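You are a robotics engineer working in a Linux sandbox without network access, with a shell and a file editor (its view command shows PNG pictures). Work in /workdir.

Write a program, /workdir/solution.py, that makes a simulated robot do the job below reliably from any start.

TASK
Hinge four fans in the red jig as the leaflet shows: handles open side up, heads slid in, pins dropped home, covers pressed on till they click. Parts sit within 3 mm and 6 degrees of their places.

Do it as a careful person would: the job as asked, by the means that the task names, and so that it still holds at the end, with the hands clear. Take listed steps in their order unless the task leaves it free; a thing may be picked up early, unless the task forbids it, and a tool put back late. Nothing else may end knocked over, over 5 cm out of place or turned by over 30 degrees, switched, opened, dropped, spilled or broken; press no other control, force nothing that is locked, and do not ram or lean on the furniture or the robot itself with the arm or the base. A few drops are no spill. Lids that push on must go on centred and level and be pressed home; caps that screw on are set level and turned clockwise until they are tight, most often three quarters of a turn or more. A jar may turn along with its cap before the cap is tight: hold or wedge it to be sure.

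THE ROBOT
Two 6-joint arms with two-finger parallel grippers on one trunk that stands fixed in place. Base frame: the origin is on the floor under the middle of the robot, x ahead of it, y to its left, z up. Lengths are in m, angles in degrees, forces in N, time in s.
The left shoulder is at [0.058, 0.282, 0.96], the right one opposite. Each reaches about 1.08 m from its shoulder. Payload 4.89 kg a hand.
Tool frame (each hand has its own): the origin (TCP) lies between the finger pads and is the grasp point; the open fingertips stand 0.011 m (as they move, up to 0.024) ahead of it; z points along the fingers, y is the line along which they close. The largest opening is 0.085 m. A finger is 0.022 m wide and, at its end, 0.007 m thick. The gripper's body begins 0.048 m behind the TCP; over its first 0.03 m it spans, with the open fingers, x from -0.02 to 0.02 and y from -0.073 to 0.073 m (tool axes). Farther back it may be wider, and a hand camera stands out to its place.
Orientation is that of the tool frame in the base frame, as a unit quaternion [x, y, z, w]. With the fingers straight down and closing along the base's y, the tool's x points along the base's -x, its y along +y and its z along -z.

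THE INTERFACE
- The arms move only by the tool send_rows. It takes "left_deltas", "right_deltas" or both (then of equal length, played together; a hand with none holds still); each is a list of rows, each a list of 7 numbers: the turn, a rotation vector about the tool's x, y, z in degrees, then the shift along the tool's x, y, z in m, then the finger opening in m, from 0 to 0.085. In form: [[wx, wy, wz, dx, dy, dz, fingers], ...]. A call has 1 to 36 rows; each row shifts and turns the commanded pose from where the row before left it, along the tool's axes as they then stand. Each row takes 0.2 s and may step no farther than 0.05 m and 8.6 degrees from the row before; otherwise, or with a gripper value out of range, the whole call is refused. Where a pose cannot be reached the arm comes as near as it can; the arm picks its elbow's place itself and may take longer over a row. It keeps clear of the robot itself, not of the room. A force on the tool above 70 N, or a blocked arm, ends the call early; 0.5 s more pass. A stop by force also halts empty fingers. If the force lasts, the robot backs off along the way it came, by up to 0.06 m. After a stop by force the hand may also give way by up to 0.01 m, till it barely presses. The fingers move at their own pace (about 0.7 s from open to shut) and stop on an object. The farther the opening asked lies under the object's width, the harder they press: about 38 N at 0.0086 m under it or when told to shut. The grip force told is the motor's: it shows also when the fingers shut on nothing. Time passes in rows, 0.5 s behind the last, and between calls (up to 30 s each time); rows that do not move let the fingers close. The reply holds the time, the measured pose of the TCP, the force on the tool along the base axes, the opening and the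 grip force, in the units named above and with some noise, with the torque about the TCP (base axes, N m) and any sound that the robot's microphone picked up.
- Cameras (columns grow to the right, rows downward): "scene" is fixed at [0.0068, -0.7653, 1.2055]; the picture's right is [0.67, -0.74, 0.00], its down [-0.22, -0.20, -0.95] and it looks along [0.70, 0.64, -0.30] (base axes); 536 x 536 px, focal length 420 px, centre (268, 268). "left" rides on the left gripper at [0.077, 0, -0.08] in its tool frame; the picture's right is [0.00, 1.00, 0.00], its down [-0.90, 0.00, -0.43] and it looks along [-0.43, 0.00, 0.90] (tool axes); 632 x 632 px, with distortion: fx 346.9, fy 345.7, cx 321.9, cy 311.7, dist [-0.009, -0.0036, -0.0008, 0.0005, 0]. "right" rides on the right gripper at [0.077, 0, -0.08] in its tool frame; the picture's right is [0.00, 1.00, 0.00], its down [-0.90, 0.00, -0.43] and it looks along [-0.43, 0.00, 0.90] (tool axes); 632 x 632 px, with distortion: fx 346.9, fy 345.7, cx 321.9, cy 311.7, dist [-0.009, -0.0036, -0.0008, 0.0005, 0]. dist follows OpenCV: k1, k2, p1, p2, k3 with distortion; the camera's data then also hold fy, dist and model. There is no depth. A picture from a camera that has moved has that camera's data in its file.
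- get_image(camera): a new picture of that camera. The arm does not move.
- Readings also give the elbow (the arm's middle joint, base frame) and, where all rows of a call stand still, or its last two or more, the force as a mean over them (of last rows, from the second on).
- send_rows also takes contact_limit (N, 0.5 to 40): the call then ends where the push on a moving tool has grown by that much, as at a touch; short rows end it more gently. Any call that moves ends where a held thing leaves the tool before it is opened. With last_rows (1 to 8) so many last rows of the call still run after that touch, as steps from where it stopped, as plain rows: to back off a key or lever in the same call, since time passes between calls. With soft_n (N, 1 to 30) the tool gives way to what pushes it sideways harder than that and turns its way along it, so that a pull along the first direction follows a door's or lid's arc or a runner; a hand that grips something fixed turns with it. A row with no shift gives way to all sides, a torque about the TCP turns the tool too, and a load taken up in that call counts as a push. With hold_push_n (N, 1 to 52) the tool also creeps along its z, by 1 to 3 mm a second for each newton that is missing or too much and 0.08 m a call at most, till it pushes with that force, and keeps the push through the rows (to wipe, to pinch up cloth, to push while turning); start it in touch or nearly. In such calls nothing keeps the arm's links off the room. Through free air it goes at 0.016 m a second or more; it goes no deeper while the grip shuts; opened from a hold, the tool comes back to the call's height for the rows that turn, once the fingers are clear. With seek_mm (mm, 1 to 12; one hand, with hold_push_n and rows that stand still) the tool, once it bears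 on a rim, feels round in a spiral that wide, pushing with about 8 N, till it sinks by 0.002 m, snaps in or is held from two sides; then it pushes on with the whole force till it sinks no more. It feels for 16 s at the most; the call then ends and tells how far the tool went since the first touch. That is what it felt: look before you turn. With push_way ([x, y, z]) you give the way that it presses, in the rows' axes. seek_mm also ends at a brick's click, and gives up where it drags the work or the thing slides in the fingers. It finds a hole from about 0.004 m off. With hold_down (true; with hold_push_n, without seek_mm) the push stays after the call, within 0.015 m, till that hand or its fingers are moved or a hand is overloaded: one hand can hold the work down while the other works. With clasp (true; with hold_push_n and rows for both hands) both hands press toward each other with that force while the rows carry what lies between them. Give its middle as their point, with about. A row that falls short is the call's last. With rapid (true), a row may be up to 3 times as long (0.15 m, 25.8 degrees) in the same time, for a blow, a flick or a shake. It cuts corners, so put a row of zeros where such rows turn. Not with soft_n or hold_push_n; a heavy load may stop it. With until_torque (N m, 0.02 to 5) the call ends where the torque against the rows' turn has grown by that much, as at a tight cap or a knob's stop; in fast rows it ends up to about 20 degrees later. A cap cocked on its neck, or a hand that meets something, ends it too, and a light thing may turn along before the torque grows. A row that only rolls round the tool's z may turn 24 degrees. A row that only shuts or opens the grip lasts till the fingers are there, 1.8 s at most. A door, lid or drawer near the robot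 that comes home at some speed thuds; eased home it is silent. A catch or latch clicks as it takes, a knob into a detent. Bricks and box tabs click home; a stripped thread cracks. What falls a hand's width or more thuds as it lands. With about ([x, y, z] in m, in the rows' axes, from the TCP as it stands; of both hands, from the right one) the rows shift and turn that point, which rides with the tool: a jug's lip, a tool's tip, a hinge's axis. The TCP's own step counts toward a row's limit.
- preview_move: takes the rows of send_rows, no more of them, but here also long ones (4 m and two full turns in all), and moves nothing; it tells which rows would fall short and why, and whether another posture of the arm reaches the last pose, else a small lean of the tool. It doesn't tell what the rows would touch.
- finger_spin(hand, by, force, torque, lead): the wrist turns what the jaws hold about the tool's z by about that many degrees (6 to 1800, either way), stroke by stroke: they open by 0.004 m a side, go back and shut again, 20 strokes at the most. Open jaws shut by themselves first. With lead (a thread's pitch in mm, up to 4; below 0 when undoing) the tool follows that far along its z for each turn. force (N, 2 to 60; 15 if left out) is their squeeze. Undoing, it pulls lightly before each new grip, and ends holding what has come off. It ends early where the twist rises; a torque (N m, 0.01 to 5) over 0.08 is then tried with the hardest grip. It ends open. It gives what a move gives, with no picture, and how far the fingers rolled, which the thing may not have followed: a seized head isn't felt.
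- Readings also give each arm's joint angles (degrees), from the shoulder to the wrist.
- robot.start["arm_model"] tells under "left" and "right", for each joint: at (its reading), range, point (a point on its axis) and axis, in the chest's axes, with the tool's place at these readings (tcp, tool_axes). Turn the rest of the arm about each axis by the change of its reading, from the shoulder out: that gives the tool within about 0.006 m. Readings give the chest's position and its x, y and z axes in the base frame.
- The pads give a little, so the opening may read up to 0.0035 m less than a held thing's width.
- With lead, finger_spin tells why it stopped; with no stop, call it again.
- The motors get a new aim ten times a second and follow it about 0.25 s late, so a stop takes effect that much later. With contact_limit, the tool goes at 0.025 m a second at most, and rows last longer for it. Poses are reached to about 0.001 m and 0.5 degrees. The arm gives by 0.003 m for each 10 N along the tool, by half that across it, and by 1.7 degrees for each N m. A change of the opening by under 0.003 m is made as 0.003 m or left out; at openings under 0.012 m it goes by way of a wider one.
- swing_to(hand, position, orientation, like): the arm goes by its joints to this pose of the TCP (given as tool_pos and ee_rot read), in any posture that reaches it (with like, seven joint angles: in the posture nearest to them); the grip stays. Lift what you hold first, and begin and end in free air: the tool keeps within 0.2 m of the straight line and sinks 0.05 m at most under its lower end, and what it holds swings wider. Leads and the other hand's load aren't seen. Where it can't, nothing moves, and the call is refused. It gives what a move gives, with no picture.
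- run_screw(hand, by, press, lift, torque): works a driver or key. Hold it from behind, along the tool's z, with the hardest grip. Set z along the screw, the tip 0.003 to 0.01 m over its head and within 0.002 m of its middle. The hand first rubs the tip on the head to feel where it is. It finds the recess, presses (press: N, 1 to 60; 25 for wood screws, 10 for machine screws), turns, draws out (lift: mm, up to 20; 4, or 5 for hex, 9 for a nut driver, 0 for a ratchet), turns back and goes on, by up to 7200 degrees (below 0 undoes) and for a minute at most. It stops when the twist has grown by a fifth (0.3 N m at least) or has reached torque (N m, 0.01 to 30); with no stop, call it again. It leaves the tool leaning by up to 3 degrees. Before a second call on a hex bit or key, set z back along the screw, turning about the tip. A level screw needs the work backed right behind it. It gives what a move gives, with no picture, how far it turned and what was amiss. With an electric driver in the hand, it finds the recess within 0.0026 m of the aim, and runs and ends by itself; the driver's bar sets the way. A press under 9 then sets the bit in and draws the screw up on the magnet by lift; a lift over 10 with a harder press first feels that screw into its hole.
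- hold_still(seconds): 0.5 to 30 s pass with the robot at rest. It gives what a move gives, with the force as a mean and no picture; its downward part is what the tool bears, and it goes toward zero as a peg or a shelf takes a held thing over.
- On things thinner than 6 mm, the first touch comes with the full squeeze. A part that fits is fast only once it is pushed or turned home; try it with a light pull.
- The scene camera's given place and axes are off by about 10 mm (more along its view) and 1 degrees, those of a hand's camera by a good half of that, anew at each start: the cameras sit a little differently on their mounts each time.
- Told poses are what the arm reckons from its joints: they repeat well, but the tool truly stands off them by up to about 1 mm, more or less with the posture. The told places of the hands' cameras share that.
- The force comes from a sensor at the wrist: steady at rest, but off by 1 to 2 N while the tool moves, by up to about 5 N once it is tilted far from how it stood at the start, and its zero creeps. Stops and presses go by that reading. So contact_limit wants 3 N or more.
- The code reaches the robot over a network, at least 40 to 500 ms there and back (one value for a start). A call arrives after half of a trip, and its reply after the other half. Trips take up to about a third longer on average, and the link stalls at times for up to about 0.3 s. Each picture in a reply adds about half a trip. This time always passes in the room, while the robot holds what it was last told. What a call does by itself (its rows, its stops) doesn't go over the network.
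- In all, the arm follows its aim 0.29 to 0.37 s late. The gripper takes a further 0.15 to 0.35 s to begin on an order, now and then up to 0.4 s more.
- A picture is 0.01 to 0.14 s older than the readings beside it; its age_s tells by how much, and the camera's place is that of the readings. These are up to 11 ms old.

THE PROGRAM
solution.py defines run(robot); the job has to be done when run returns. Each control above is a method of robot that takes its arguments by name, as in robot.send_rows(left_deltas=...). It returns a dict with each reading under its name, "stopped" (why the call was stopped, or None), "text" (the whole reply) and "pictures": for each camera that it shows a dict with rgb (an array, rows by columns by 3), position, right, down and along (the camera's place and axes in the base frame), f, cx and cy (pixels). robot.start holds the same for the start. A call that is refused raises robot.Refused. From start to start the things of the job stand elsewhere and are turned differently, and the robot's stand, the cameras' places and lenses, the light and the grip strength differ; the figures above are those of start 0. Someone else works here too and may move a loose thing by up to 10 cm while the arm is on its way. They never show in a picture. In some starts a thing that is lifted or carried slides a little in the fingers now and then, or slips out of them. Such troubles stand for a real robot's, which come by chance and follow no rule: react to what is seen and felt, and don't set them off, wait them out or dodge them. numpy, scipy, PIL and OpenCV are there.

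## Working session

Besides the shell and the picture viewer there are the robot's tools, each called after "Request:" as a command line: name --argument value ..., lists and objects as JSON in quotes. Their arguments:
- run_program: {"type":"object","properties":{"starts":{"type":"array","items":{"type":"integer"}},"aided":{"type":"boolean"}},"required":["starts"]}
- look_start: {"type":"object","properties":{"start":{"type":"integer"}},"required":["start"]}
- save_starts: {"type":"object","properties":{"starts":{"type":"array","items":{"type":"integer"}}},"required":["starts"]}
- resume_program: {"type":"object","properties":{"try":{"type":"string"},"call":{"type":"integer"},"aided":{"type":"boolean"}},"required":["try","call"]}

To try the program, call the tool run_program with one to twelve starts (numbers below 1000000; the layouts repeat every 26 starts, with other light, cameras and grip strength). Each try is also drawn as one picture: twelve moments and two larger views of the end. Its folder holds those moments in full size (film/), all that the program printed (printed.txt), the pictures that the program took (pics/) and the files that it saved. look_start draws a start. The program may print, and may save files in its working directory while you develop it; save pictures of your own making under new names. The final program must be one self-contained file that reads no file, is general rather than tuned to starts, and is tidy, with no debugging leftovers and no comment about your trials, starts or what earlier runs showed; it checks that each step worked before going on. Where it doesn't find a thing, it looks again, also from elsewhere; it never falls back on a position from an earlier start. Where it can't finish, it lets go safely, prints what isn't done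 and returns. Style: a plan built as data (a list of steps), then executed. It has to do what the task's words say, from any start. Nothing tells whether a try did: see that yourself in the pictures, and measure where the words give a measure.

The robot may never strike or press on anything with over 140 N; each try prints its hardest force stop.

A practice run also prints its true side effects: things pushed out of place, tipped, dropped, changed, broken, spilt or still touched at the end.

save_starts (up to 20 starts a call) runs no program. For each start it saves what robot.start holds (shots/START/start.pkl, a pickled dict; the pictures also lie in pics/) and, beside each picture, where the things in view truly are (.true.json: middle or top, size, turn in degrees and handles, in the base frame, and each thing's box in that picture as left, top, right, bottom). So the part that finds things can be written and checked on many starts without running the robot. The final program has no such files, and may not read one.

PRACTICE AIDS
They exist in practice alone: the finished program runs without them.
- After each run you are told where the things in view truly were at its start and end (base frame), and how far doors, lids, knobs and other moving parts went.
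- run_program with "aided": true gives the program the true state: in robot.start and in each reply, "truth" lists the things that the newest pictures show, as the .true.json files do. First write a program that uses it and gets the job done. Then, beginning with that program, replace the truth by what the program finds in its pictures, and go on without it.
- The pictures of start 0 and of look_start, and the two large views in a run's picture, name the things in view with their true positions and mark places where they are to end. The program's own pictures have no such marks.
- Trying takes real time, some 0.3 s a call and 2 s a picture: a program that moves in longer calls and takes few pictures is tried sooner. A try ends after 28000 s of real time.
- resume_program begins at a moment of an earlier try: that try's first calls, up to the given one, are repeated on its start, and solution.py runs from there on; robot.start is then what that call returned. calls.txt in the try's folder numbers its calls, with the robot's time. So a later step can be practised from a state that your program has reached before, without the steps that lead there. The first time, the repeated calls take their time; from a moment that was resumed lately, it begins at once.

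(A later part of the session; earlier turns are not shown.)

```bash
cd /workdir; cat src/d_arm.py src/e_parts.py
```

```text
# ---------------------------------------------------------------------------- the arms

UPPER_ARM, FOREARM, SIDEWAYS, WRIST, HAND, LINK = 425.0, 392.0, 134.0, 100.0, 242.0, 46.0
FULL_STRETCH = 809.0      # shoulder to wrist, short of a straight elbow
OPEN, PAD = 85.0, 11.0    # the widest opening, and half the width of a finger
BENCH = 760.0             # about the height of the bench; the jig then tells it exactly
ROOM = 12.0               # kept free round the arm and its load on the way
UNSEEN = Box((BENCH_EDGE, -2000, 0), (1500, 2000, 70))      # holds the parts, wherever they may lie

Posture = namedtuple('Posture', 'spare stretch links')


def hand_balls(gap):
    """Balls (x, y, z, radius) that fill the gripper, its camera and its flange, in the tool frame."""
    inner, tip = gap / 2, fingertip(gap)
    finger = [(x, inner + out, tip - 1, 1) for x in (-10, 10) for out in (1, 6)]
    finger += [(x, inner + 3.5, tip - 3.5, 3.5) for x in (-7.5, -2.5, 2.5, 7.5)]
    finger += [(x, inner + 6, tip - back, 6) for x in (-6, 6) for back in (12, 22, 32)]
    finger += [(x, inner + out, tip - back, 9) for x in (-5, 5) for out, back in ((10, 42), (24, 51))]
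    finger += [(x, inner + 7, tip - 45, 7) for x in (-13, 13)]
    finger += [(0, 0.5 * inner + 36, tip - 64, 14), (0, 55, -78, 17), (0, 20, -72, 22)]
    body = [(0, 0, z, 42) for z in range(-95, -245, -28)]
    body += [(x, 0, z, 21) for x, z in ((79, -90), (84, -100), (65, -107), (48, -113))] + [(-40, 0, -98, 26)]
    return np.array(finger + [(x, -y, z, r) for x, y, z, r in finger] + body, float)


def hand_boxes(gap):
    """Boxes round the same."""
    return finger_boxes(gap) + [Box((-42, -42, -245), (42, 42, -63), radius=42),
                                Box((30, -22, -134), (105, 22, -69)), Box((-66, -26, -124), (-30, 26, -72))]


class Arm:
    """One arm: where it can go, how it gets there, what it holds and what it last felt."""

    def __init__(self, robot, name):
        self.robot, self.name, self.side = robot, name, 1 if name == 'left' else -1
        self.origin = ORIGIN
        self.base = 1000 * np.add(robot.start['chest position'], robot.start['arm_model'][name]['point'][0])
        self.home = shift(*self.base + (420, 0, 170)) @ pointing()
        self.heard = ''
        self.read(robot.start)
        self.aim, self.gap = self.pose, min(self.width, OPEN)
        self.mount, self.mount_error = None, ORIGIN
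        self.load, self.hold, self.taken_at = None, None, None
        self.reckon_from(shift(z=BENCH))

    def reckon_from(self, origin):
        """From now on give all poses in the frame of this one."""
        back = inverse(origin)
        self.origin, self.home, self.pose, self.aim = (back @ p for p in (self.origin, self.home, self.pose, self.aim))
        self.base = apply(back, self.base)

    def placed(self, position, rotation):
        return self.origin @ frame(1000 * np.array(position), rotation.as_rotvec(degrees=True))

    def read(self, reply):
        own = {key[len(self.name) + 1:]: value for key, value in reply.items() if key.startswith(self.name)}
        self.pose = self.placed(own['tool_pos'], Rotation.from_quat(own['ee_rot']))
        self.width, self.force, self.stopped = 1000 * own['grip_width'], np.array(own['ft_force']), reply['stopped']
        self.heard += ' '.join(line for line in reply['text'].splitlines() if line.startswith('heard'))

    def posture(self, poses):
        """For a stack of tool poses: the reach to spare (below zero: none), the stretch, points along the links."""
        z = poses[:, :3, 2]
        centre = poses[:, :3, 3] - HAND * z - self.base
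        radius = np.sqrt(np.maximum(centre[:, 0] ** 2 + centre[:, 1] ** 2 - SIDEWAYS ** 2, 1.0))
        azimuth = np.arctan2(centre[:, 1], centre[:, 0]) + self.side * np.arctan2(SIDEWAYS, radius)
        left = np.stack([-np.sin(azimuth), np.cos(azimuth), 0 * azimuth], 1)
        link = unit(np.cross(z, left))
        inner = centre - WRIST * link
        outer = inner + self.side * SIDEWAYS * left
        stretch = np.linalg.norm(outer, axis=1)
        share = np.minimum((stretch ** 2 + UPPER_ARM ** 2 - FOREARM ** 2) / (2 * stretch), UPPER_ARM)[:, None]
        elbow = unit(outer) * share + np.cross(unit(outer), left) * np.sqrt(UPPER_ARM ** 2 - share ** 2)
        roll = np.degrees(np.arccos(np.clip(-(poses[:, :3, 0] * link).sum(1), -1, 1)))
        bend = np.degrees(np.arccos(np.minimum(np.abs((z * left).sum(1)), 1)))
        spare = np.min([FULL_STRETCH - stretch, stretch - 250, 5 * (171 - roll), 5 * (bend - 22)], 0)
        links = ((elbow, outer, 9), (outer + self.side * 15 * left, inner, 5), (inner, centre, 4))
        points = np.stack([a + k * (b - a) for a, b, count in links for k in np.linspace(0, 1, count)], 1)
        return Posture(spare, stretch, self.base + points)

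    def clearance(self, poses, balls, obstacles):
        """For each pose, the least distance of the links and of the hand's balls from the obstacles."""
        links = self.posture(poses).links
        sizes = np.r_[balls[:, 3], np.full(links.shape[1], LINK)]
        return room_round(np.concatenate([apply(poses, balls[:, :3]), links], 1), sizes, obstacles)

    def boxes(self):
        """The hand and the links as they now stand, for the other arm to keep clear of."""
        cubes = [Box(point - LINK, point + LINK) for point in self.posture(self.aim[None]).links[0]]
        return cubes + [box.moved(self.aim) for box in hand_boxes(self.width)]

    def load_points(self):
        return apply(inverse(self.hold.pose), self.load.hull)

    def bulk(self):
        """The hand's balls together with its load."""
        if self.load is None:
            return np.vstack([hand_balls(self.gap), hand_balls(self.width)])
        return np.vstack([hand_balls(self.width), np.pad(self.load_points(), ((0, 0), (0, 1)))])

    def has_grip(self):
        """Whether the fingers are stopped by something short of the opening asked."""
        return self.width > self.gap + 2.5

    def between(self, a, b, step=40.0):
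        """Poses on the straight way from a to b, with the hand rolling the way round that its joint allows."""
        ends = []
        for pose in (a, b):
            lean = unit(np.cross(-Z, pose[:3, 2])) * leaning(pose)
            out = pose[:3, 3] - HAND * pose[:3, 2] - self.base
            ahead = np.degrees(np.arctan2(out[1], out[0]) + self.side * SIDEWAYS / np.hypot(*out[:2]))
            ends.append(np.r_[pose[:3, 3], lean, ahead + wrap(heading(frame(NONE, -lean) @ pose @ DOWN) - ahead)])
        change = ends[1] - ends[0]
        count = int(max(np.linalg.norm(change[:3]) / step, np.linalg.norm(change[3:]) / 7.5)) + 1
        states = [ends[0] + change * (k + 1) / count for k in range(count)]
        return [frame(state[:3], state[3:6]) @ pointing(state[6]) for state in states]

    def drawn_in(self, poses, least=0.0):
        """A pose or a stack of them moved towards the arm's base: by least, and on until within reach."""
        stack = np.array(poses).reshape(-1, 4, 4)
        inward = unit((self.base - stack[:, :3, 3]) * (1, 1, 0))
        stack[:, :3, 3] += least * inward
        for _ in range(5):
            stack[:, :3, 3] += np.maximum(self.posture(stack).stretch - FULL_STRETCH + 1, 0)[:, None] * inward
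        return stack.reshape(np.shape(poses))

    def flight(self, marks, obstacles, ceiling):
        """A way through the marks that is raised just clear of what lies under it. None if there is none."""
        track = np.array(marks[:1] + [pose for a, b in zip(marks, marks[1:]) for pose in self.between(a, b, 20)])
        if self.load is None:
            obstacles = obstacles + [UNSEEN]
        else:
            track[1:-1, 2, 3] += ROOM + 1 - apply(track[1:-1], self.load_points())[..., 2].min(1)
        balls, heights = self.bulk(), np.full(len(track), np.inf)
        for rise in range(0, ceiling, 4):
            low = np.isinf(heights)
            if low.any():
                poses = self.drawn_in(shift(z=rise) @ track[low])
                heights[low] = np.where(self.clearance(poses, balls, obstacles) > ROOM, poses[:, 2, 3], np.inf)
        if np.isinf(heights).any():
            return None
        rows = np.arange(len(track))
        track[:, 2, 3] = (heights - 12 * np.maximum(np.abs(rows - rows[:, None]) - 1, 0)).max(1)
        way = self.drawn_in(track)
        if self.posture(way).spare.min() < 0 or self.clearance(way, balls, obstacles).min() < ROOM - 3:
            return None
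        if self.load is not None:
            fronts = apply(way, self.load_points())[..., 0].min(1)
            if fronts.min() < min(BENCH_EDGE + 15, fronts[0] - 5):
                return None
        return self.between(marks[0], way[0], 12) + list(way) + [way[-1]] + self.between(way[-1], marks[-1], 12)

    def route(self, goal, obstacles, detours=()):
        """A way to the goal: by one of the detours, straight, or swung in towards the arm's base."""
        swings = [[self.drawn_in(end, inward) for end in (self.aim, goal)] for inward in (45, 100, 200)]
        tries = product((110, 320), [*detours, [], *swings]) if self.posture(goal[None]).spare[0] > 0 else ()
        ways = (self.flight([self.aim, *marks, goal], obstacles, ceiling) for ceiling, marks in tries)
        return next(filter(None, ways), None)

    def play(self, poses, rest=0, **options):
        """Send the tool through the poses; False if the move was stopped on the way."""
        rows, aims = [], [self.aim]
        for pose in list(poses) + [poses[-1] if poses else self.aim] * rest:
            for part in [pose] if sits(pose, aims[-1], 48, 8.4) else self.between(aims[-1], pose):
                step = twist(inverse(aims[-1]) @ part)
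                rows.append([*map(float, step[3:]), *map(float, step[:3] / 1000), self.gap / 1000])
                aims.append(part)
        for first in range(0, len(rows), 36):
            self.read(self.robot.send_rows(**{self.name + '_deltas': rows[first:first + 36]}, **options))
            if self.stopped:
                self.aim = self.pose
                return False
        # The rows are steps, so the aim kept here is drawn to where the tool has come to rest.
        lag = twist(inverse(aims[-1]) @ self.pose)
        share = 0.0 if not rest else 1.0 if np.linalg.norm(lag[:3]) > 1.5 else 0.4
        self.aim = aims[-1] @ frame(share * lag[:3], share * lag[3:])
        return True

    def slide(self, goal, step=20.0, rest=0, **options):
        return self.play(self.between(self.aim, goal, step), rest, **options)

    def set_fingers(self, gap):
        self.gap = float(np.clip(gap, 0, OPEN))
        return self.play([], rest=3)

    def travel(self, goal, obstacles, detours=()):
        """Go to the goal through free air."""
        way = self.route(goal, obstacles, detours)
        if way is None:
            raise Trouble(f'the {self.name} arm finds no free way')
        arrived = self.play(way, rest=2)
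        if arrived and 1.5 < apart(self.pose, goal)[0] < 12:
            arrived = self.slide(goal, rest=2)
        if not arrived or apart(self.pose, goal)[0] > 4:
            raise Trouble(f'the {self.name} arm was held up: {self.stopped}')

    def look(self):
        view = View(self.robot.get_image(camera=self.name)['pictures'][self.name], self)
        self.pose = view.tool
        return view

    def viewpoint(self, target, distance, yaw=0.0, tilt=0.0):
        """The tool pose within reach from which the camera best looks at the target."""
        turned = pointing(yaw, tilt)
        camera = turned @ self.mount
        return self.drawn_in(shift(*(target - distance * camera[:3, 2] - camera[:3, 3])) @ turned)


# ---------------------------------------------------------------------------- the parts

PLAY = 10.0     # the fingers open this much wider than a part

Leg = namedtuple('Leg', 'offset force short')       # of the way into a seat: how hard, and how short it may stop
Start = namedtuple('Start', 'pose play dislike')    # a part is gripped as if it lay in this pose


@dataclass(eq=False)
class Hold:
    """The tool's pose in the frame of a part, and the part's width between the pads."""
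    pose: np.ndarray
    width: float
    dislike: float = 0.0
    shallow: bool = False

    @property
    def tips(self):
        """The corners of the fingertips in the tool frame."""
        return np.array([(x, y, fingertip(self.width)) for x in (-PAD, PAD) for y in (-self.width / 2, self.width / 2)])

    @cached_property
    def sweep(self):
        """Balls in the part's frame that fill the hand as it comes in and shuts."""
        stages = [(hand_balls(self.width + play), self.pose @ shift(z=-back)) for play, back in ((0, 0), (PLAY, 0), (PLAY, 25))]
        return np.vstack([np.c_[apply(pose, balls[:, :3]), balls[:, 3]] for balls, pose in stages])


def holds(places, width, depths, tilts):
    """Grips from above across the y axis of each place, with the pads' lowest corner at each depth under it."""
    found = []
    for place, (rank, depth), tilt, flip in product(places, enumerate(depths), sorted(set(tilts)), (0, 180)):
        sine, cosine = abs(np.sin(np.radians(tilt))), np.cos(np.radians(tilt))
        inset = min(PAD, depth / max(2 * sine, 1e-6))
        tips = shift(np.sign(tilt) * (inset - PAD), 0, (depth - inset * sine) / cosine - fingertip(width))
        pose = place @ pointing(0, tilt) @ tips @ turn(Z, flip)
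        found.append(Hold(pose, width, 3 * rank + (place[0, 3] / 28) ** 2, depth < 3))
    return found


def both_ways(*angles):
    return [sign * angle for angle in angles for sign in (1, -1)]


def bar(x, y, start, end, radius):
    """Distance from a round-ended bar along x, below zero inside."""
    return np.hypot(x - np.clip(x, start, end), y) - radius


def lattice(shape, step):
    return np.vstack([box.lattice(step) for box in shape.solids])


class Part:
    """A part in the pose in which it was last seen. Each kind of part tells:

    marks, face, size, turns  light and dark marks on a level face, its middle and size, the turns to try
    supply, height, stand     where such parts are laid out (x, y, half sizes), how high, and on what
    distance, slack, good     from how far to look, how far a guess may be off, the score of a true fit
    cue, cell, outline        for one astray: the layer in which it stands out, how finely to look, its edges
    twins, perches            the turns that leave it looking alike, and how it may come to lie on a handle
    middle, rests, holds      its middle, how it lies on the bench (the usual way first), how it is gripped
    seat, spins, most_drop    its place on the handle, the turns that suit it, from how high it may fall in
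    entry, legs, nudges       from where it goes in, along which way, and the shifts to try if it jams
    tolerance                 how far off its seat it may then lie, along and about the axes
    """
    stand, perches, spins, most_drop, creep = (), (), (0,), 0.0, (3.0, 5.0)
    cue, cell, twins, seated_slack, shiny = 'pale', 2.5, grid(roll=(0, 180)), None, False
    nudges = (0, 0), (0, 0), (0, 0.8), (0, -0.8), (0.8, 0), (-0.8, 0)

    def __init__(self, pose):
        self.pose, self.lane = pose, None
        self.astray, self.lost, self.searches, self.drags = False, False, 0, 0

    def boxes(self, margin=0.0):
        return [box.moved(self.pose, margin) for box in self.shape.solids]

    @property
    def centre(self):
        return apply(self.pose, self.middle)

    @classmethod
    def fitted(cls, pose, views, screens=(), slack=None):
        """The fit from this pose or, if that is poor, from the likeliest one close by."""
        pivot = levelled(pose, cls.middle)
        found = fit(cls.shape, pose, views, slack or cls.slack, screens=screens, pivot=pivot)
        if found.score > cls.good:
            return found
        near = hunt(cls.shape, pose, views, pivot @ grid(span(4.5, 1.5), span(4.5, 1.5), yaw=span(6, 2)) @ inverse(pivot))
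        again = fit(cls.shape, near, views, slack or cls.slack, screens=screens, pivot=pivot)
        return again if again.merit > found.merit else found

    def refitted(self, views, screens, slack):
        return self.fitted(self.pose, views, screens, slack)

    @classmethod
    def stands(cls, parts):
        """Boxes round what the parts are laid out on."""
        return [box.moved(part.pose) for part in parts for box in cls.stand]

    @staticmethod
    def is_genuine(pose, views):
        """Whether edges that fit this pose are truly those of such a part."""
        return True

    def plainest(self, pose):
        """Of the poses that are the same for such a part, the one to go by."""
        return pose

    def starts(self):
        """Ways to come at the part, the plainest first."""
        return [Start(self.pose @ turn(Z, spin), play, abs(spin) / 50 + (play < PLAY))
                for play in (PLAY, 4.0) for spin in self.spins]

    def sits_in(self, seat):
        """Whether the part lies in the seat, if perhaps not yet pressed home."""
        face = shift(*self.face)
        return all(np.abs(twist(inverse(seat @ face) @ self.pose @ face)) < self.tolerance)

    def detours(self, end):
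        """Ways to the end over the jig, as lists of poses: lengthwise, so that a fall does not upset the part."""
        if abs(self.pose[1, 3] - end[1, 3]) < 70:
            return []
        quarter = 90 * np.sign(wrap(heading(self.pose) - heading(end)) or 1)
        return [[shift(y=y - end[1, 3]) @ end @ turn(Z, sign * quarter)
                 for y in (np.clip(self.pose[1, 3], -230, 230), end[1, 3])] for sign in (1, -1)]


class Handle(Part):
    name = 'handle'
    shape = outline = handle_shape()
    twins = np.array([turn(axis, 180) for axis in (NONE, X, Y, Z)])
    hull, middle = lattice(shape, 14), (0, 0, HANDLE_TOP / 2)
    face, size, turns = (0, 0, HANDLE_TOP), 62, range(0, 360, 5)
    supply, height = (80, 370, 230, 200), 0.0
    distance, slack, good = 320, (3, 3, 0.7, 0.3, 0.3, 4), 0.75
    rests = ORIGIN, shift(z=10.5) @ turn(X, 90)
    holds = (holds(grid((-24, 0, 22), z=[HANDLE_TOP - 8]), 21, (12, 5), both_ways(0, 12, 24, 33, 41, 48))
             + holds(grid((-24, 0, 22), z=[HANDLE_TOP / 2], roll=(90, -90)), HANDLE_TOP, (6, 1), both_ways(0, 20, 40))
             + holds(grid((-24, 0, 22), z=[8], roll=[180]), 21, [8], both_ways(0, 20, 40)))
    seat, tolerance, entry = ORIGIN, (1.8, 1.8, 1.8, 2, 2, 2), shift(z=24)
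    legs = Leg(shift(z=15), 10, 2), Leg(shift(z=-1), 10, 7.5)

    @staticmethod
    def marks(x, y):
        top, hole = bar(x, y, -46, 46, 10.5), bar(x, y, HINGE_X, HINGE_X, 3.9)
        return np.select([hole < 0, (np.abs(x + 18) < 33) & (np.abs(y) < 4.3), top < 0, top < 4], [-3, -1.2, 1, -0.4])

    def refitted(self, views, screens, slack):
        """One that is astray is taken to lie the other way up where the pictures clearly say so."""
        same = super().refitted(views, screens, slack)
        if not self.astray:
            return same
        over = self.fitted(self.pose @ about(self.middle, turn(X, 180)), views, screens, slack)
        return over if over.score > same.score - 0.03 and over.merit > same.merit + 12 * len(views) else same

    def starts(self):
        """Beyond the reach of a square grip the hand leans sideways, and the jaws roll the handle square."""
        point = np.add(self.middle, 4 * self.pose[2, :3])
        return super().starts() + [Start(self.pose @ about(point, turn(X, lean)), PLAY + 0.55 * abs(lean), (lean / 12) ** 2)
                                   for lean in both_ways(7, 13, 18, 23, 28, 33)]


class Head(Part):
    name = 'head'
    shape = outline = head_shape()
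    twins = np.array([spin @ flip for spin in grid(pitch=range(0, 360, 30)) for flip in Part.twins])
    hull, middle = lattice(shape, 14), (0, 0, 0)
    face, size, turns = LUG_HOLE, 22, range(0, 360, 15)
    supply, height = (20, -320, 170, 150), 32.0
    stand = [Box((-68, -50, -32), (60, 50, -26)), Box((-50, -4, -32), (-34, 13, -8))]
    distance, slack, good = 280, (3, 3, 1, 0.5, 2, 8), 0.6
    rests = shift(z=DRUM) @ turn(Y, -24.4), shift(z=27.5) @ turn(X, 90), shift(z=DRUM)
    holds = (holds(grid(pitch=range(-180, 180, 9)) @ shift(z=10), 55, (12, 3), [0])
             + holds(grid(pitch=(0, 45, 90, 135)) @ turn(X, 90) @ shift(z=21), 2 * DRUM, [8], both_ways(0, 25))
             + holds(grid(pitch=(0, 45, 90, 135)) @ turn(X, -90) @ shift(z=21), 2 * DRUM, [8], both_ways(0, 25)))
    seat, tolerance = shift(HINGE_X - LUG_HOLE[0], -LUG_HOLE[1], 19.3), (1.4, 1.4, 1.8, 4, 4, 4)
    entry = shift(24, 0, 20)
    legs = Leg(shift(24, 0, 12), 6, 2), Leg(shift(24, 0, 0.5), 6, 1.5), Leg(shift(-3, 0, 0.5), 5, 4.2)

    @staticmethod
    def marks(x, y):
        lug, hole = bar(x, y, 0, 12, 7.0), np.hypot(x, y)
        return np.select([hole < 2.2, hole < 3.4, lug < 0, (lug < 7) & (x < 6)], [-14, 0, 1, -0.25])

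    @classmethod
    def fitted(cls, pose, views, screens=(), slack=None):
        swung = hunt(cls.shape, pose, views, about(LUG_HOLE, grid(yaw=span(30, 1.5))))
        fits = [super(Head, cls).fitted(guess, views, screens, slack) for guess in (pose, swung)]
        return max(fits, key=lambda found: found.score)

    def detours(self, end):
        """Behind the handles, over the rails."""
        return [[shift(8, np.clip(self.pose[1, 3], -215, 215) - end[1, 3]) @ end, shift(8) @ end]]


class Pin(Part):
    name, shape, outline = 'pin', pin_shape('grey'), pin_shape('streak')
    cue, cell, shiny = 'thin', 1.25, True
    perches = [(shift(z=10), grid(z=np.arange(-10, 20))),
               (shift(2, 0, 2) @ turn(Y, 90), grid(span(1, 1), span(6, 1.5), np.arange(-10, 7, 2), span(45, 5)))]
    hull, middle = lattice(shape, 8), (0, 0, -PIN_LENGTH / 2)
    face, size, turns = NONE, 10, [0]
    supply, height = (-125, 0, 70, 200), 36.0
    stand = [Box((-21, -16, -36), (21, 16, -18))]
    distance, slack, good = 210, (2, 2, 0.7, 1, 1, 1), 0.45
    rests = shift(z=3.5) @ turn(Y, -87), shift(z=PIN_LENGTH)
    holds = (holds([shift(z=-1.25)], 7, (13.5, 6, 2), both_ways(0, 8, 16, 30))
             + holds([shift(z=-2.5) @ turn(Y, 90)], 7, (5, 1.8), (0, 15, 28, 40, 52))
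             + holds(grid(y=(0, 5, -5, 9, -9), z=[-16], pitch=[90]) @ turn(Z, 90), PIN_LENGTH, [0.5], [0]))
    seat, spins, most_drop = shift(HINGE_X, 0, HANDLE_TOP), sorted(range(-180, 180, 30), key=abs), 18.0
    entry, legs = shift(z=PIN_LENGTH + 7), (Leg(shift(z=PIN_LENGTH + 1.5), 6, 2), Leg(ORIGIN, 5, 2.5))
    nudges = (0, 0), (0, 0), (1.8, 0), (-1.8, 0), (3.6, 0), (-3.6, 0), (0, 1.8), (0, -1.8)
    tolerance, creep, forces, press_from = (2, 2, 20, 8, 8, 360), (0.1, 0.2), (8, 20), 22

    @staticmethod
    def marks(x, y):
        return np.select([np.hypot(x, y) < 3.3, np.hypot(x, y) < 4.5, np.hypot(x, y) < 9], [1, 0, -0.2])

    @classmethod
    def stands(cls, parts):
        """The block lies along the row of pins."""
        x, y, _ = max((a.centre - b.centre for a, b in product(parts, parts)), key=np.linalg.norm, default=Y)
        along = turn(Z, np.degrees(np.arctan2(y, x)))
        return [box.moved(shift(*part.pose[:3, 3]) @ along) for part in parts for box in cls.stand]

    def plainest(self, pose):
        """The pin is round, so its x axis is set upwards when it lies and ahead when it stands."""
        x, y, _ = pose[0 if abs(pose[2, 2]) > 0.9 else 2, :3]
        return pose @ turn(Z, np.degrees(np.arctan2(y, x)))

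    @staticmethod
    def shows_flush(view, seat):
        """Whether the hole at the seat is filled by a pin's head, with nothing lying round it."""
        points = apply(seat, np.array([arc(NONE, radius, 36)[0] for radius in (0.8, 1.6, 2.4, 6.5)]))
        grey, shown = sample(view.layer('grey'), view.project(points)), view.shows(points)
        if not shown[:-1].all():
            return False
        inside, round_it = grey[:-1], grey[-1, shown[-1]]
        white = np.median(round_it)
        return np.percentile(inside, 20) > 0.42 * white and round_it.min() > 0.7 * white

    def detours(self, end):
        """Along the front of the jig and up beside the lane, never over a handle's open slot."""
        beside = 0.0 if abs(end[1, 3]) < 90 else np.sign(end[1, 3]) * 172
        places = [(-85, self.pose[1, 3]), (-85, beside)] * int(self.pose[0, 3] < -66) + [(35, beside)]
        return [[shift(*np.subtract(place, end[:2, 3])) @ end for place in places]]


class Cover(Part):
    name = 'cover'
    shape = outline = cover_shape()
    perches = [(shift(z=2), grid(span(42, 3), span(12, 2), yaw=span(24, 3)))]
    hull, middle = lattice(shape, 14), (0, 0, -1.5)
    face, size, turns = NONE, 68, range(-90, 90, 5)
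    supply, height = (-80, 330, 110, 180), 17.0
    stand = [Box((-48, -34, -17), (48, 34, -11)), Box((-48, -34, -17), (-28, 34, -3)), Box((28, -34, -17), (48, 34, -3))]
    distance, slack, good = 300, (3, 3, 0.7, 0.3, 0.3, 4), 0.75
    rests = shift(z=6),
    holds = (holds(grid((-26, 0, 26)), 20.4, (8.5, 5, 2.3), both_ways(0, 10, 22, 35))
             + holds(grid((-26, 0, 26), z=[-3], roll=[180]), 20.4, (5, 2.3), both_ways(0, 10, 22)))
    seat, tolerance, most_drop = shift(z=HANDLE_TOP + 3), (2, 1.5, 4, 6, 4, 2), 9.0
    seated_slack, forces, press_from = (2, 2, 2, 2, 2, 3), (30, 50), 10
    entry, legs = shift(0, -24, 20), (Leg(shift(z=20), 6, 2), Leg(shift(z=9), 6, 2), Leg(ORIGIN, 4, 2.6))

    @staticmethod
    def marks(x, y):
        top = bar(x, y, -46, 46, 10.3)
        return np.select([top < 0, top < 2, top < 10], [1, 0, -1])

    @staticmethod
    def is_genuine(pose, views):
        """A bare handle has the same outline, but its slot shows dark along the middle."""
        points = apply(pose, [[(x, y, -1.5) for x in both_ways(*range(20, 47, 3))] for y in (0, 6.5, -6.5)])
        ratios = []
        for view in views:
            middle, *sides = sample(view.layer('grey'), view.project(points)) + 1
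            ratios += list((middle / np.max(sides, 0))[view.shows(points).all(0)])
        return len(ratios) > 0 and np.percentile(ratios, 25) > 0.78

    def plainest(self, pose):
        return pose @ turn(Z, 180 * (pose[:3, 0] @ self.pose[:3, 0] < 0))


KINDS = Handle, Head, Pin, Cover
```

```bash
cd /workdir; cat src/f_find.py src/g_moves.py
```

```text
# ---------------------------------------------------------------------------- finding things

def spot_jig(views):
    """Where the red plate roughly lies, or None."""
    sheet = Sheet((800, -100, 12), 500, 700, 5.0)
    votes = sum((2 * red - 1) * seen for red, seen in (sheet.laid(view, 'redness') for view in views))
    x, y = np.meshgrid(span(250, sheet.cell), span(250, sheet.cell))
    half = (PLATE.high - PLATE.low) / 2
    edge = np.maximum(np.abs(x) - half[0], np.abs(y) - half[1])
    pattern = np.select([edge < 0, edge < 25], [1, -1]).astype(np.float32)
    tries = [(cv2.minMaxLoc(cv2.filter2D(np.sign(votes), -1, rotated(pattern, yaw))), yaw) for yaw in span(40, 2)]
    (_, best, _, (column, row)), yaw = max(tries, key=lambda t: t[0][1])
    if best < 0.5 * np.abs(pattern).sum():
        return None
    return shift(*sheet.points[row, column, :2]) @ turn(Z, yaw) @ shift(-PLATE.low[0] - half[0])


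def fit_jig_roughly(view):
    """The jig in one picture, where it may be a finger's width off the origin."""
    pose = hunt(JIG, ORIGIN, [view], grid(span(18, 3), span(18, 3), span(16, 8), yaw=span(3, 1.5)), 3.0)
    pose = hunt(JIG, pose, [view], grid(span(4, 2), span(3, 1.5), span(6, 3), span(1, 1), span(1, 1), span(1, 0.5)))
    return fit(JIG, pose, [view], (20, 20, 20, 2, 2, 4), (5, 4, 3, 2, 1.5, 1.5))


def calibrate(arm, views):
    """Find how the camera truly sits on the hand, as that which makes the jig stand still in all pictures."""
    fits = [(view, fit_jig_roughly(view)) for view in views]
    fits = [(view, inverse(view.pose) @ found.pose) for view, found in fits if found.score > 0.8]
    if len(fits) < 4:
        return False

    def misfit(x):
        jig = apply(frame(x[:3], x[3:6]), PLATE.corners)
        gaps = [apply(view.told @ frame(x[6:9], x[9:]) @ seen, PLATE.corners) - jig for view, seen in fits]
        return np.r_[np.ravel(gaps), 0.05 * x[6:], jig[0, 2]]

    x = least_squares(misfit, np.zeros(12), loss='soft_l1', f_scale=0.5).x
    arm.mount_error = frame(x[6:9], x[9:])
    jig = fit(JIG, frame(x[:3], x[3:6]), views, (5, 5, 5, 1, 1, 1), (2, 1.5, 1.5))
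    if jig.score > 0.75:
        arm.reckon_from(jig.pose)
    return jig.score > 0.75


def likely_places(kind, views, area, count):
    """Poses, the best first, at which the pictures show something like the kind's marks."""
    x, y, half_x, half_y = area
    cell = 1.0 if kind.size < 30 else 1.5
    sheet = Sheet((x, y, kind.height + kind.face[2]), half_x + kind.size, half_y + kind.size, cell)
    layers = [sheet.laid(view, 'grey') for view in views]
    picture = sum(np.sqrt(grey) * seen for grey, seen in layers) / np.maximum(sum(seen for _, seen in layers), 1)
    picture = picture.astype(np.float32)
    axis = cell * span(round(kind.size / cell), 1)
    pattern = kind.marks(*np.meshgrid(axis, axis)).astype(np.float32)
    best, best_turn = np.zeros_like(picture), np.zeros_like(picture)
    for yaw in kind.turns:
        turned = rotated(pattern, yaw)
        weights = np.abs(turned) / np.abs(turned).sum()
        mean, square = cv2.filter2D(picture, -1, weights), cv2.filter2D(picture ** 2, -1, weights)
        signed = turned / np.abs(turned).sum() - weights * turned.sum() / np.abs(turned).sum()
        likeness = cv2.filter2D(picture, -1, signed) / np.sqrt(np.maximum(square - mean ** 2, 0) + 1.0)
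        best_turn[likeness > best] = yaw
        best = np.maximum(best, likeness)
    best[(np.abs(sheet.points[..., :2] - (x, y)) > (half_x, half_y)).any(-1)] = 0
    places = []
    while len(places) < count and best.max() > 0.3:
        row, column = np.unravel_index(best.argmax(), best.shape)
        places.append(shift(*sheet.points[row, column]) @ turn(Z, best_turn[row, column]) @ shift(*-np.array(kind.face)))
        cv2.circle(best, (int(column), int(row)), int(14 / cell), 0, -1)
    return places


def find_parts(kind, views, area):
    """The parts of a kind that the pictures show laid out in the area, the surest first."""
    fits = [kind.fitted(pose, views) for pose in likely_places(kind, views, area, 14)]
    parts = []
    for found in sorted(fits, key=lambda found: -found.score):
        part = kind(found.pose)
        is_new = all(np.linalg.norm(part.centre - other.centre) > 0.9 * kind.holds[0].width for other in parts)
        if found.score > kind.good and is_new and PLATE.distance(part.centre * (1, 1, 0)) > 5:
            parts.append(part)
    return parts


class Cloud:
    """A block of space whose cells tell how much they look like a kind of part, over all pictures that show them."""

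    def __init__(self, kind, views, target, masks, solids):
        self.kind, cell = kind, kind.cell
        axes = target[0] + span(64 * cell, cell), target[1] + span(64 * cell, cell), np.arange(-2, 54) * cell
        self.points = np.stack(np.meshgrid(*axes, indexing='ij'), -1)
        total, count = 0.1, 0.5
        for view in views:
            free, pixels = view.free_of(masks), view.project(self.points.reshape(len(self.points), -1, 3))
            total, count = total + sample(view.layer(kind.cue) * free, pixels), count + sample(free, pixels)
        self.values = (total / count).reshape(self.points.shape[:3])
        for box in solids:
            block = tuple(map(slice, self.index(box.corners.min(0)), self.index(box.corners.max(0)) + 1))
            self.values[block][box.distance(self.points[block].reshape(-1, 3)).reshape(self.values[block].shape) < -1] = 0
        self.values[[0, -1]] = self.values[:, [0, -1]] = self.values[..., -1] = 0.2
        self.skin, self.halo = (np.vstack([box.moved(shift(*-np.array(kind.middle)), out * cell).lattice(step * cell)
                                           for box in kind.shape.solids]) for out, step in ((-0.3, 5.5), (2.6, 8)))
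        self.halo = self.halo[room_round((self.halo + kind.middle)[:, None], 0.0, kind.shape.solids) > cell]

    def index(self, points):
        return np.clip(((points - self.points[0, 0, 0]) / self.kind.cell + 0.5).astype(int), 0, np.array(self.values.shape) - 1)

    def worth(self, poses, weight):
        """For each pose of the part's middle: how much it looks like the part on its skin, less that just outside."""
        skin, halo = (self.values[tuple(self.index(apply(poses, points)).T)].mean(0) for points in (self.skin, self.halo))
        return skin - weight * halo

    def likely_poses(self, rng, count=8, seeds=40000):
        """Random poses, most of them near the ways in which the part rests, each bettered by trial."""
        kind, chances = self.kind, np.maximum(self.values - uniform_filter(self.values, 31), 1e-3).astype(float).ravel() ** 4
        tilts = rng.normal(size=(seeds, 3)) * (1, 1, 0) * rng.choice([0, 10, 40], (seeds, 1))
        poses = frames(np.c_[0 * tilts, tilts]) @ rng.choice(grid(yaw=range(360)), seeds) @ rng.choice(kind.rests, seeds)
        poses[:, :3, 3] = rng.choice(self.points.reshape(-1, 3), seeds, p=chances / chances.sum())
        poses = poses[np.argsort(-self.worth(poses, 0.6))[:300]]
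        for size in np.geomspace(6, 1, 150):
            steps = rng.normal(0, size, (len(poses), 6)) * rng.random((len(poses), 6)) ** 2
            tried = poses @ frames(steps * np.repeat([0.6 * kind.cell, 4], 3))
            better = self.worth(tried, 0.25) > self.worth(poses, 0.25)
            poses[better] = tried[better]
        chosen = []
        for pose in poses[np.argsort(-self.worth(poses, 0.6))]:
            gaps = (apart(pose, other) for other in chosen)
            if len(chosen) < count and all(way > 5 * kind.cell or 25 < angle < 155 for way, angle in gaps):
                chosen.append(pose)
        return [pose @ shift(*-np.array(kind.middle)) for pose in chosen]


def settled(kind, pose, solids):
    """The pose close by in which the part rests on what is under it."""
    middle = apply(pose, kind.middle)
    solids = [box for box in solids if box.distance(middle) < 50]

    def moved(x):
        return about(middle, frame(x[:3], x[3:])) @ pose

    def misfit(x):
        room = room_round(apply(moved(x), kind.hull)[:, None], 0.0, solids)
        return np.r_[8 * np.minimum(room, 0), (x + (0, 0, 12, 0, 0, 0)) * (1, 1, 0.25, 0.05, 0.05, 1)]

    return moved(least_squares(misfit, np.zeros(6), diff_step=0.01).x)


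def find_stray(part, views, target, known, fixed, rng):
    """The pose of a part of this kind that lies anyhow near the target and is none of those known, or None."""
    kind = type(part)
    boxes = [box for other in known for box in other.boxes()]
    screens = [box.moved(ORIGIN, 0.5) for box in boxes + JIG.screens if box.distance(target) < 200]
    others = [other.centre for other in known if isinstance(other, kind)]
    seats = [other.pose @ kind.seat for other in known if isinstance(other, Handle) and other.lane is not None]

    def is_new(pose):
        return all(np.linalg.norm(apply(pose, kind.middle) - centre) > 3 for centre in others)

    def ranked(poses):
        fits = [fit(kind.outline, pose, views, (8, 8, 8, 15, 15, 15), (6, 4, 3, 2, 1.5, 1.5), screens,
                    levelled(pose, kind.middle)) for pose in poses]
        fits = [found for found in fits if is_new(found.pose) and kind.is_genuine(found.pose, views)]
        return sorted(fits, key=lambda found: -found.merit)

    if kind is Pin:
        for seat in filter(is_new, seats):
            if sum(Pin.shows_flush(view, seat) for view in views) > 0.7 * len(views):
                return seat
    masks = [box.moved(ORIGIN, 1.5) for box in boxes + BOLTS + SURROUNDINGS[1:]]
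    guesses = Cloud(kind, views, target, masks, boxes + fixed).likely_poses(rng) + [part.pose]
    guesses += [hunt(kind.outline, seat @ perch, views, moves, 1.0) for seat in seats for perch, moves in kind.perches]
    fits = ranked([found.pose @ twin for found in ranked(guesses)[:4] for twin in about(kind.middle, kind.twins)])
    if not fits or fits[0].score < kind.good or fits[0].count < 70:
        return None
    # The glint on a shiny part makes it seem to lie higher than it does.
    pose = fits[0].pose
    return settled(kind, pose, boxes + fixed) if kind.shiny and abs(pose[2, 2]) < 0.7 else pose


# ---------------------------------------------------------------------------- choosing a carry

BACK_OFF, LIFT = 45.0, 30.0     # the straight way onto a part, and up with it
SEAT, SPOT, MEETING = range(3)  # where a carry ends: in the seat, on a free spot of the bench, at the other hand
DETOUR_COSTS = 0.0, 6.0, 15.0
MEETING_POINT = -20, 220, 165

Take = namedtuple('Take', 'cost arm part start hold')
End = namedtuple('End', 'cost sort pose')


def tightness(spare, room):
    """A cost that grows as reach and room run short, endless where they run out."""
    spare, room = np.maximum(spare, 0), np.maximum(room, 0)
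    cost = 1.5 * np.exp(-spare / 15) + 10 * np.exp(-spare / 2) + 3 * np.exp(-room / 2.5) + 10 * np.exp(-room / 0.6)
    return np.where((spare > 0) & (room > 0), cost, np.inf)


def strain(arm, tools, balls, obstacles, most_lean=78):
    """For each tool pose the cost of coming to it along the fingers and of leaving it upwards."""
    spare, room = np.zeros((2, len(tools)))
    stages = tools, tools @ shift(z=-BACK_OFF), shift(z=LIFT) @ tools
    able = leaning(tools) < most_lean
    spare[able] = np.min([arm.posture(poses[able]).spare for poses in stages], 0)
    able = spare > 0
    for poses in stages[:2]:
        found = arm.clearance(poses[able], balls, obstacles)
        room[able] = found if poses is tools else np.minimum(room[able], found)
        able = room > 0
    return tightness(spare, room) + (leaning(tools) / 35) ** 2 + (1 + tools[:, 0, 0]) / 8


def strains(arm, tools, gaps, obstacles):
    """The same for a table of tool poses with an opening for each column."""
    costs = np.zeros(tools.shape[:2])
    for gap in set(gaps):
        same = gaps == gap
        costs[:, same] = strain(arm, tools[:, same].reshape(-1, 4, 4), hand_balls(gap), obstacles).reshape(len(tools), -1)
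    return costs


def tools_at(poses, holds):
    """A table of tool poses, a row for each pose of the part and a column for each hold; and the widths."""
    return np.reshape(poses, (-1, 1, 4, 4)) @ np.array([hold.pose for hold in holds]), np.array([hold.width for hold in holds])


def drop_height(kind, seat, hold):
    """How far above its seat a part has to be let go for the fingertips to stay off the handle."""
    lowest = apply(seat @ hold.pose, hold.tips)[:, 2].min()
    return max(POCKET_FLOOR + HANDLE_TOP + 1 - lowest, 0) if kind.most_drop else 0.0


@cache
def clashes(hold, kind):
    """While one hand has the part by this hold: the cost of each of the kind's holds for the other."""
    boxes = [box.moved(hold.pose) for play in (0, PLAY) for box in hand_boxes(hold.width + play)]
    facing = np.array([other.pose[:3, 2] @ hold.pose[:3, 2] < 0.25 for other in kind.holds])
    balls, room = np.array([other.sweep for other in kind.holds])[facing], np.zeros(len(facing))
    room[facing] = room_round(balls[..., :3], balls[..., 3], boxes)
    return tightness(np.inf, room - 1)


def ways_to_take(arms, part, obstacles):
    """For each arm and each way to come at the part, the cost of every hold."""
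    ways = []
    for start in part.starts():
        tools, widths = tools_at(start.pose, part.holds)
        ways += [(arm, start, strains(arm, tools, widths + start.play, obstacles)[0] + start.dislike) for arm in arms]
        if len(ways) == len(arms) and min(costs.min() for _, _, costs in ways) < 1.5:
            break
    return ways


def best_drag(arms, part, obstacles):
    """How to draw a part into freer room with the shut fingertips on top of it: arm, tool pose and way, or None."""
    points = apply(part.pose, part.hull)
    walls = [box for box in obstacles if box.corners[:, 2].max() > points[:, 2].min() + 1.5]
    ways = np.vstack([arc(NONE, length, 72)[0] for length in (15, 30, 50, 80)])
    room = np.array([room_round(points + share * ways[:, None], 0.0, walls) for share in np.linspace(0, 1, 12)])
    free = (room.min(0) > min(room[0, 0], 1) - 1) & (points[:, 0].min() + ways[:, 0] > BENCH_EDGE + 40)
    costs = np.where(free, np.linalg.norm(ways, axis=1) / 20 - room[-1], np.inf)
    tops = points[points[:, 2] > points[:, 2].max() - 2]
    tops = tops[np.linspace(0, len(tops) - 1, 5).astype(int)]
    tips = grid((0, 8, -8), (0, 4.5, -4.5), [-fingertip(0)])
    turns = [turn(Z, yaw) @ lean @ DOWN for yaw in range(0, 360, 30) for lean in grid(roll=(0, 15, -15), pitch=(0, 20, -20))]
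    tools = np.array([shift(*top + 1.5 * Z) @ turned @ tip for top in tops for turned in turns for tip in tips])
    balls, choices = hand_balls(0), []
    tools = tools[room_round(apply(tools, balls[:, :3]), balls[:, 3], part.boxes()) > 0]
    for arm in arms:
        starts = strain(arm, tools, balls, obstacles)
        for way in np.argsort(costs)[:60:4]:
            best = np.argsort(starts)[:150]
            along = [strain(arm, shift(*share * ways[way]) @ tools[best], balls, obstacles) for share in (0, 0.5, 1)]
            totals = np.max(along, 0) + costs[way]
            choices.append((totals.min(), arm, tools[best[totals.argmin()]], ways[way]))
    cost, *drag = min(choices, key=lambda choice: choice[0])
    return drag if cost < np.inf else None


class Ways:
    """The ways of a kind of part to one seat: straight there, or taken anew from the bench or the other hand."""

    def __init__(self, arms, kind, seat, obstacles):
        self.arms, self.kind, self.seat, self.obstacles = arms, kind, seat, obstacles
        self.ends, self.tables, self.rest = [], [], {}
        self.allow_more()

    def other(self, arm):
        return self.arms[arm is self.arms[0]]

    def poses(self, sort):
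        """The poses of the part at which a carry of this sort may end."""
        kind = self.kind
        if sort == SEAT:
            return self.seat @ grid(yaw=kind.spins)
        if sort == MEETING:
            turns = Rotation.random(1200, random_state=0).as_rotvec(degrees=True)
            return shift(*MEETING_POINT) @ frames(np.c_[0 * turns, turns]) @ shift(*-np.array(kind.middle))
        poses = shift(20, 260) @ grid(span(135, 27), span(216, 27), yaw=range(0, 360, 30)) @ kind.rests[0]
        points = apply(poses, kind.hull)
        room = room_round(points, 0.0, [box for box in self.obstacles if box.corners[:, 2].max() > 1])
        poses = poses[(room > 16) & (points[..., 0].min(1) > BENCH_EDGE + 50)]
        return np.random.default_rng(0).permutation(poses)[:250]

    def table(self, sort, arm, holds, fall=0.0):
        """The cost of being there: a row for each end of this sort, a column for each hold."""
        kind, (tools, widths) = self.kind, tools_at(self.ends[sort], holds)
        if sort == SPOT:
            far = np.linalg.norm((self.ends[sort] - self.seat)[:, :2, 3], axis=1, keepdims=True)
            return strains(arm, shift(z=fall) @ tools, widths + PLAY, self.obstacles) + far / 400
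        if sort == SEAT:
            drops = np.array([drop_height(kind, self.seat, hold) for hold in holds])
            lifts = np.array([shift(z=drop + 3 * (drop > 0)) for drop in drops])
            costs = [strains(arm, move @ tools, widths + PLAY, self.obstacles) for move in (lifts, kind.entry)]
            return np.max(costs, 0) + np.abs(kind.spins)[:, None] / 50 + np.maximum(drops - kind.most_drop, 0) ** 2 / 2 + np.where(drops > 1.3 * kind.most_drop, np.inf, 0)
        # At a meeting each arm keeps to its own side.
        costs, facing = np.full(tools.shape[:2], np.inf), -arm.side * tools[..., 1, 2] > 0.45
        body = hand_balls(OPEN)[hand_balls(OPEN)[:, 3] > 20]
        middle = Box((-900, 0, 0), (900, -arm.side * 900, 900), shift(y=MEETING_POINT[1] - arm.side * 50))
        costs[facing] = strain(arm, tools[facing], body, self.obstacles + [UNSEEN, middle], 100) / 3
        return costs

    def onward(self, sort, arm, holds):
        """The cost of all that follows, for the same rows and columns."""
        if sort == SEAT:
            return 0.0
        if sort == SPOT:
            anew = np.hstack([self.tables[sort][each] + self.rest[each] for each in self.arms])
            return anew.min(1, keepdims=True) + DETOUR_COSTS[sort]
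        anew = self.tables[sort][self.other(arm)] + self.rest[self.other(arm)]
        return np.stack([(anew + clashes(hold, self.kind)).min(1) for hold in holds], 1) + DETOUR_COSTS[sort]

    def allow_more(self):
        """Reckon with one more sort of end, and find anew what each hold costs from its grip to the seat."""
        sort, holds = len(self.ends), self.kind.holds
        self.ends.append(self.poses(sort))
        self.tables.append({arm: self.table(sort, arm, holds) for arm in self.arms})
        for _ in range(sort + 1):
            totals = {arm: np.vstack([tables[arm] + self.onward(k, arm, holds) for k, tables in enumerate(self.tables)])
                      for arm in self.arms}
            self.rest = {arm: totals[arm].min(0) + [hold.dislike for hold in holds] for arm in self.arms}

    def cheapest(self, choices):
        """The best of the choices, with more sorts of end allowed as long as they may pay. None if all are endless."""
        best = min(choices(), key=lambda choice: choice.cost)
        if len(self.ends) <= MEETING and best.cost > DETOUR_COSTS[len(self.ends)] * 1.3 + 4:
            self.allow_more()
            return self.cheapest(choices)
        return best if best.cost < np.inf else None

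    def best_take(self, parts, obstacles):
        """Which of the parts to take next, and how. The nearest goes first, so that none is carried over another."""
        nearest = min(apart(part.pose, self.seat)[0] for part in parts)
        ways = [(part, arm, start, costs + (apart(part.pose, self.seat)[0] - nearest) / 80) for part in parts
                for arm, start, costs in ways_to_take(self.arms, part, obstacles) if costs.min() < np.inf]

        def choices():
            for part, arm, start, costs in ways:
                totals = costs + self.rest[arm]
                yield Take(totals.min(), arm, part, start, part.holds[totals.argmin()])

        return self.cheapest(choices) if ways else None

    def best_end(self, arm):
        """Where to bring the part as the arm now holds it."""
        def choices():
            for sort, poses in enumerate(self.ends):
                totals = (self.table(sort, arm, [arm.hold], fall=4) + self.onward(sort, arm, [arm.hold]))[:, 0]
                yield End(totals.min(), sort, poses[totals.argmin()])

        return self.cheapest(choices)

    def best_handover(self, giver):
        """How the other hand best takes the part that the giver holds out."""
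        arm, part = self.other(giver), giver.load
        nearest = np.abs(self.ends[MEETING] - part.pose)[:, :3, :3].sum((1, 2)).argmin()
        totals = self.tables[MEETING][arm][nearest] + self.rest[arm] + clashes(giver.hold, self.kind)
        if totals.min() < np.inf:
            return Take(totals.min(), arm, part, Start(part.pose, PLAY, 0.0), part.holds[totals.argmin()])
        return None
```

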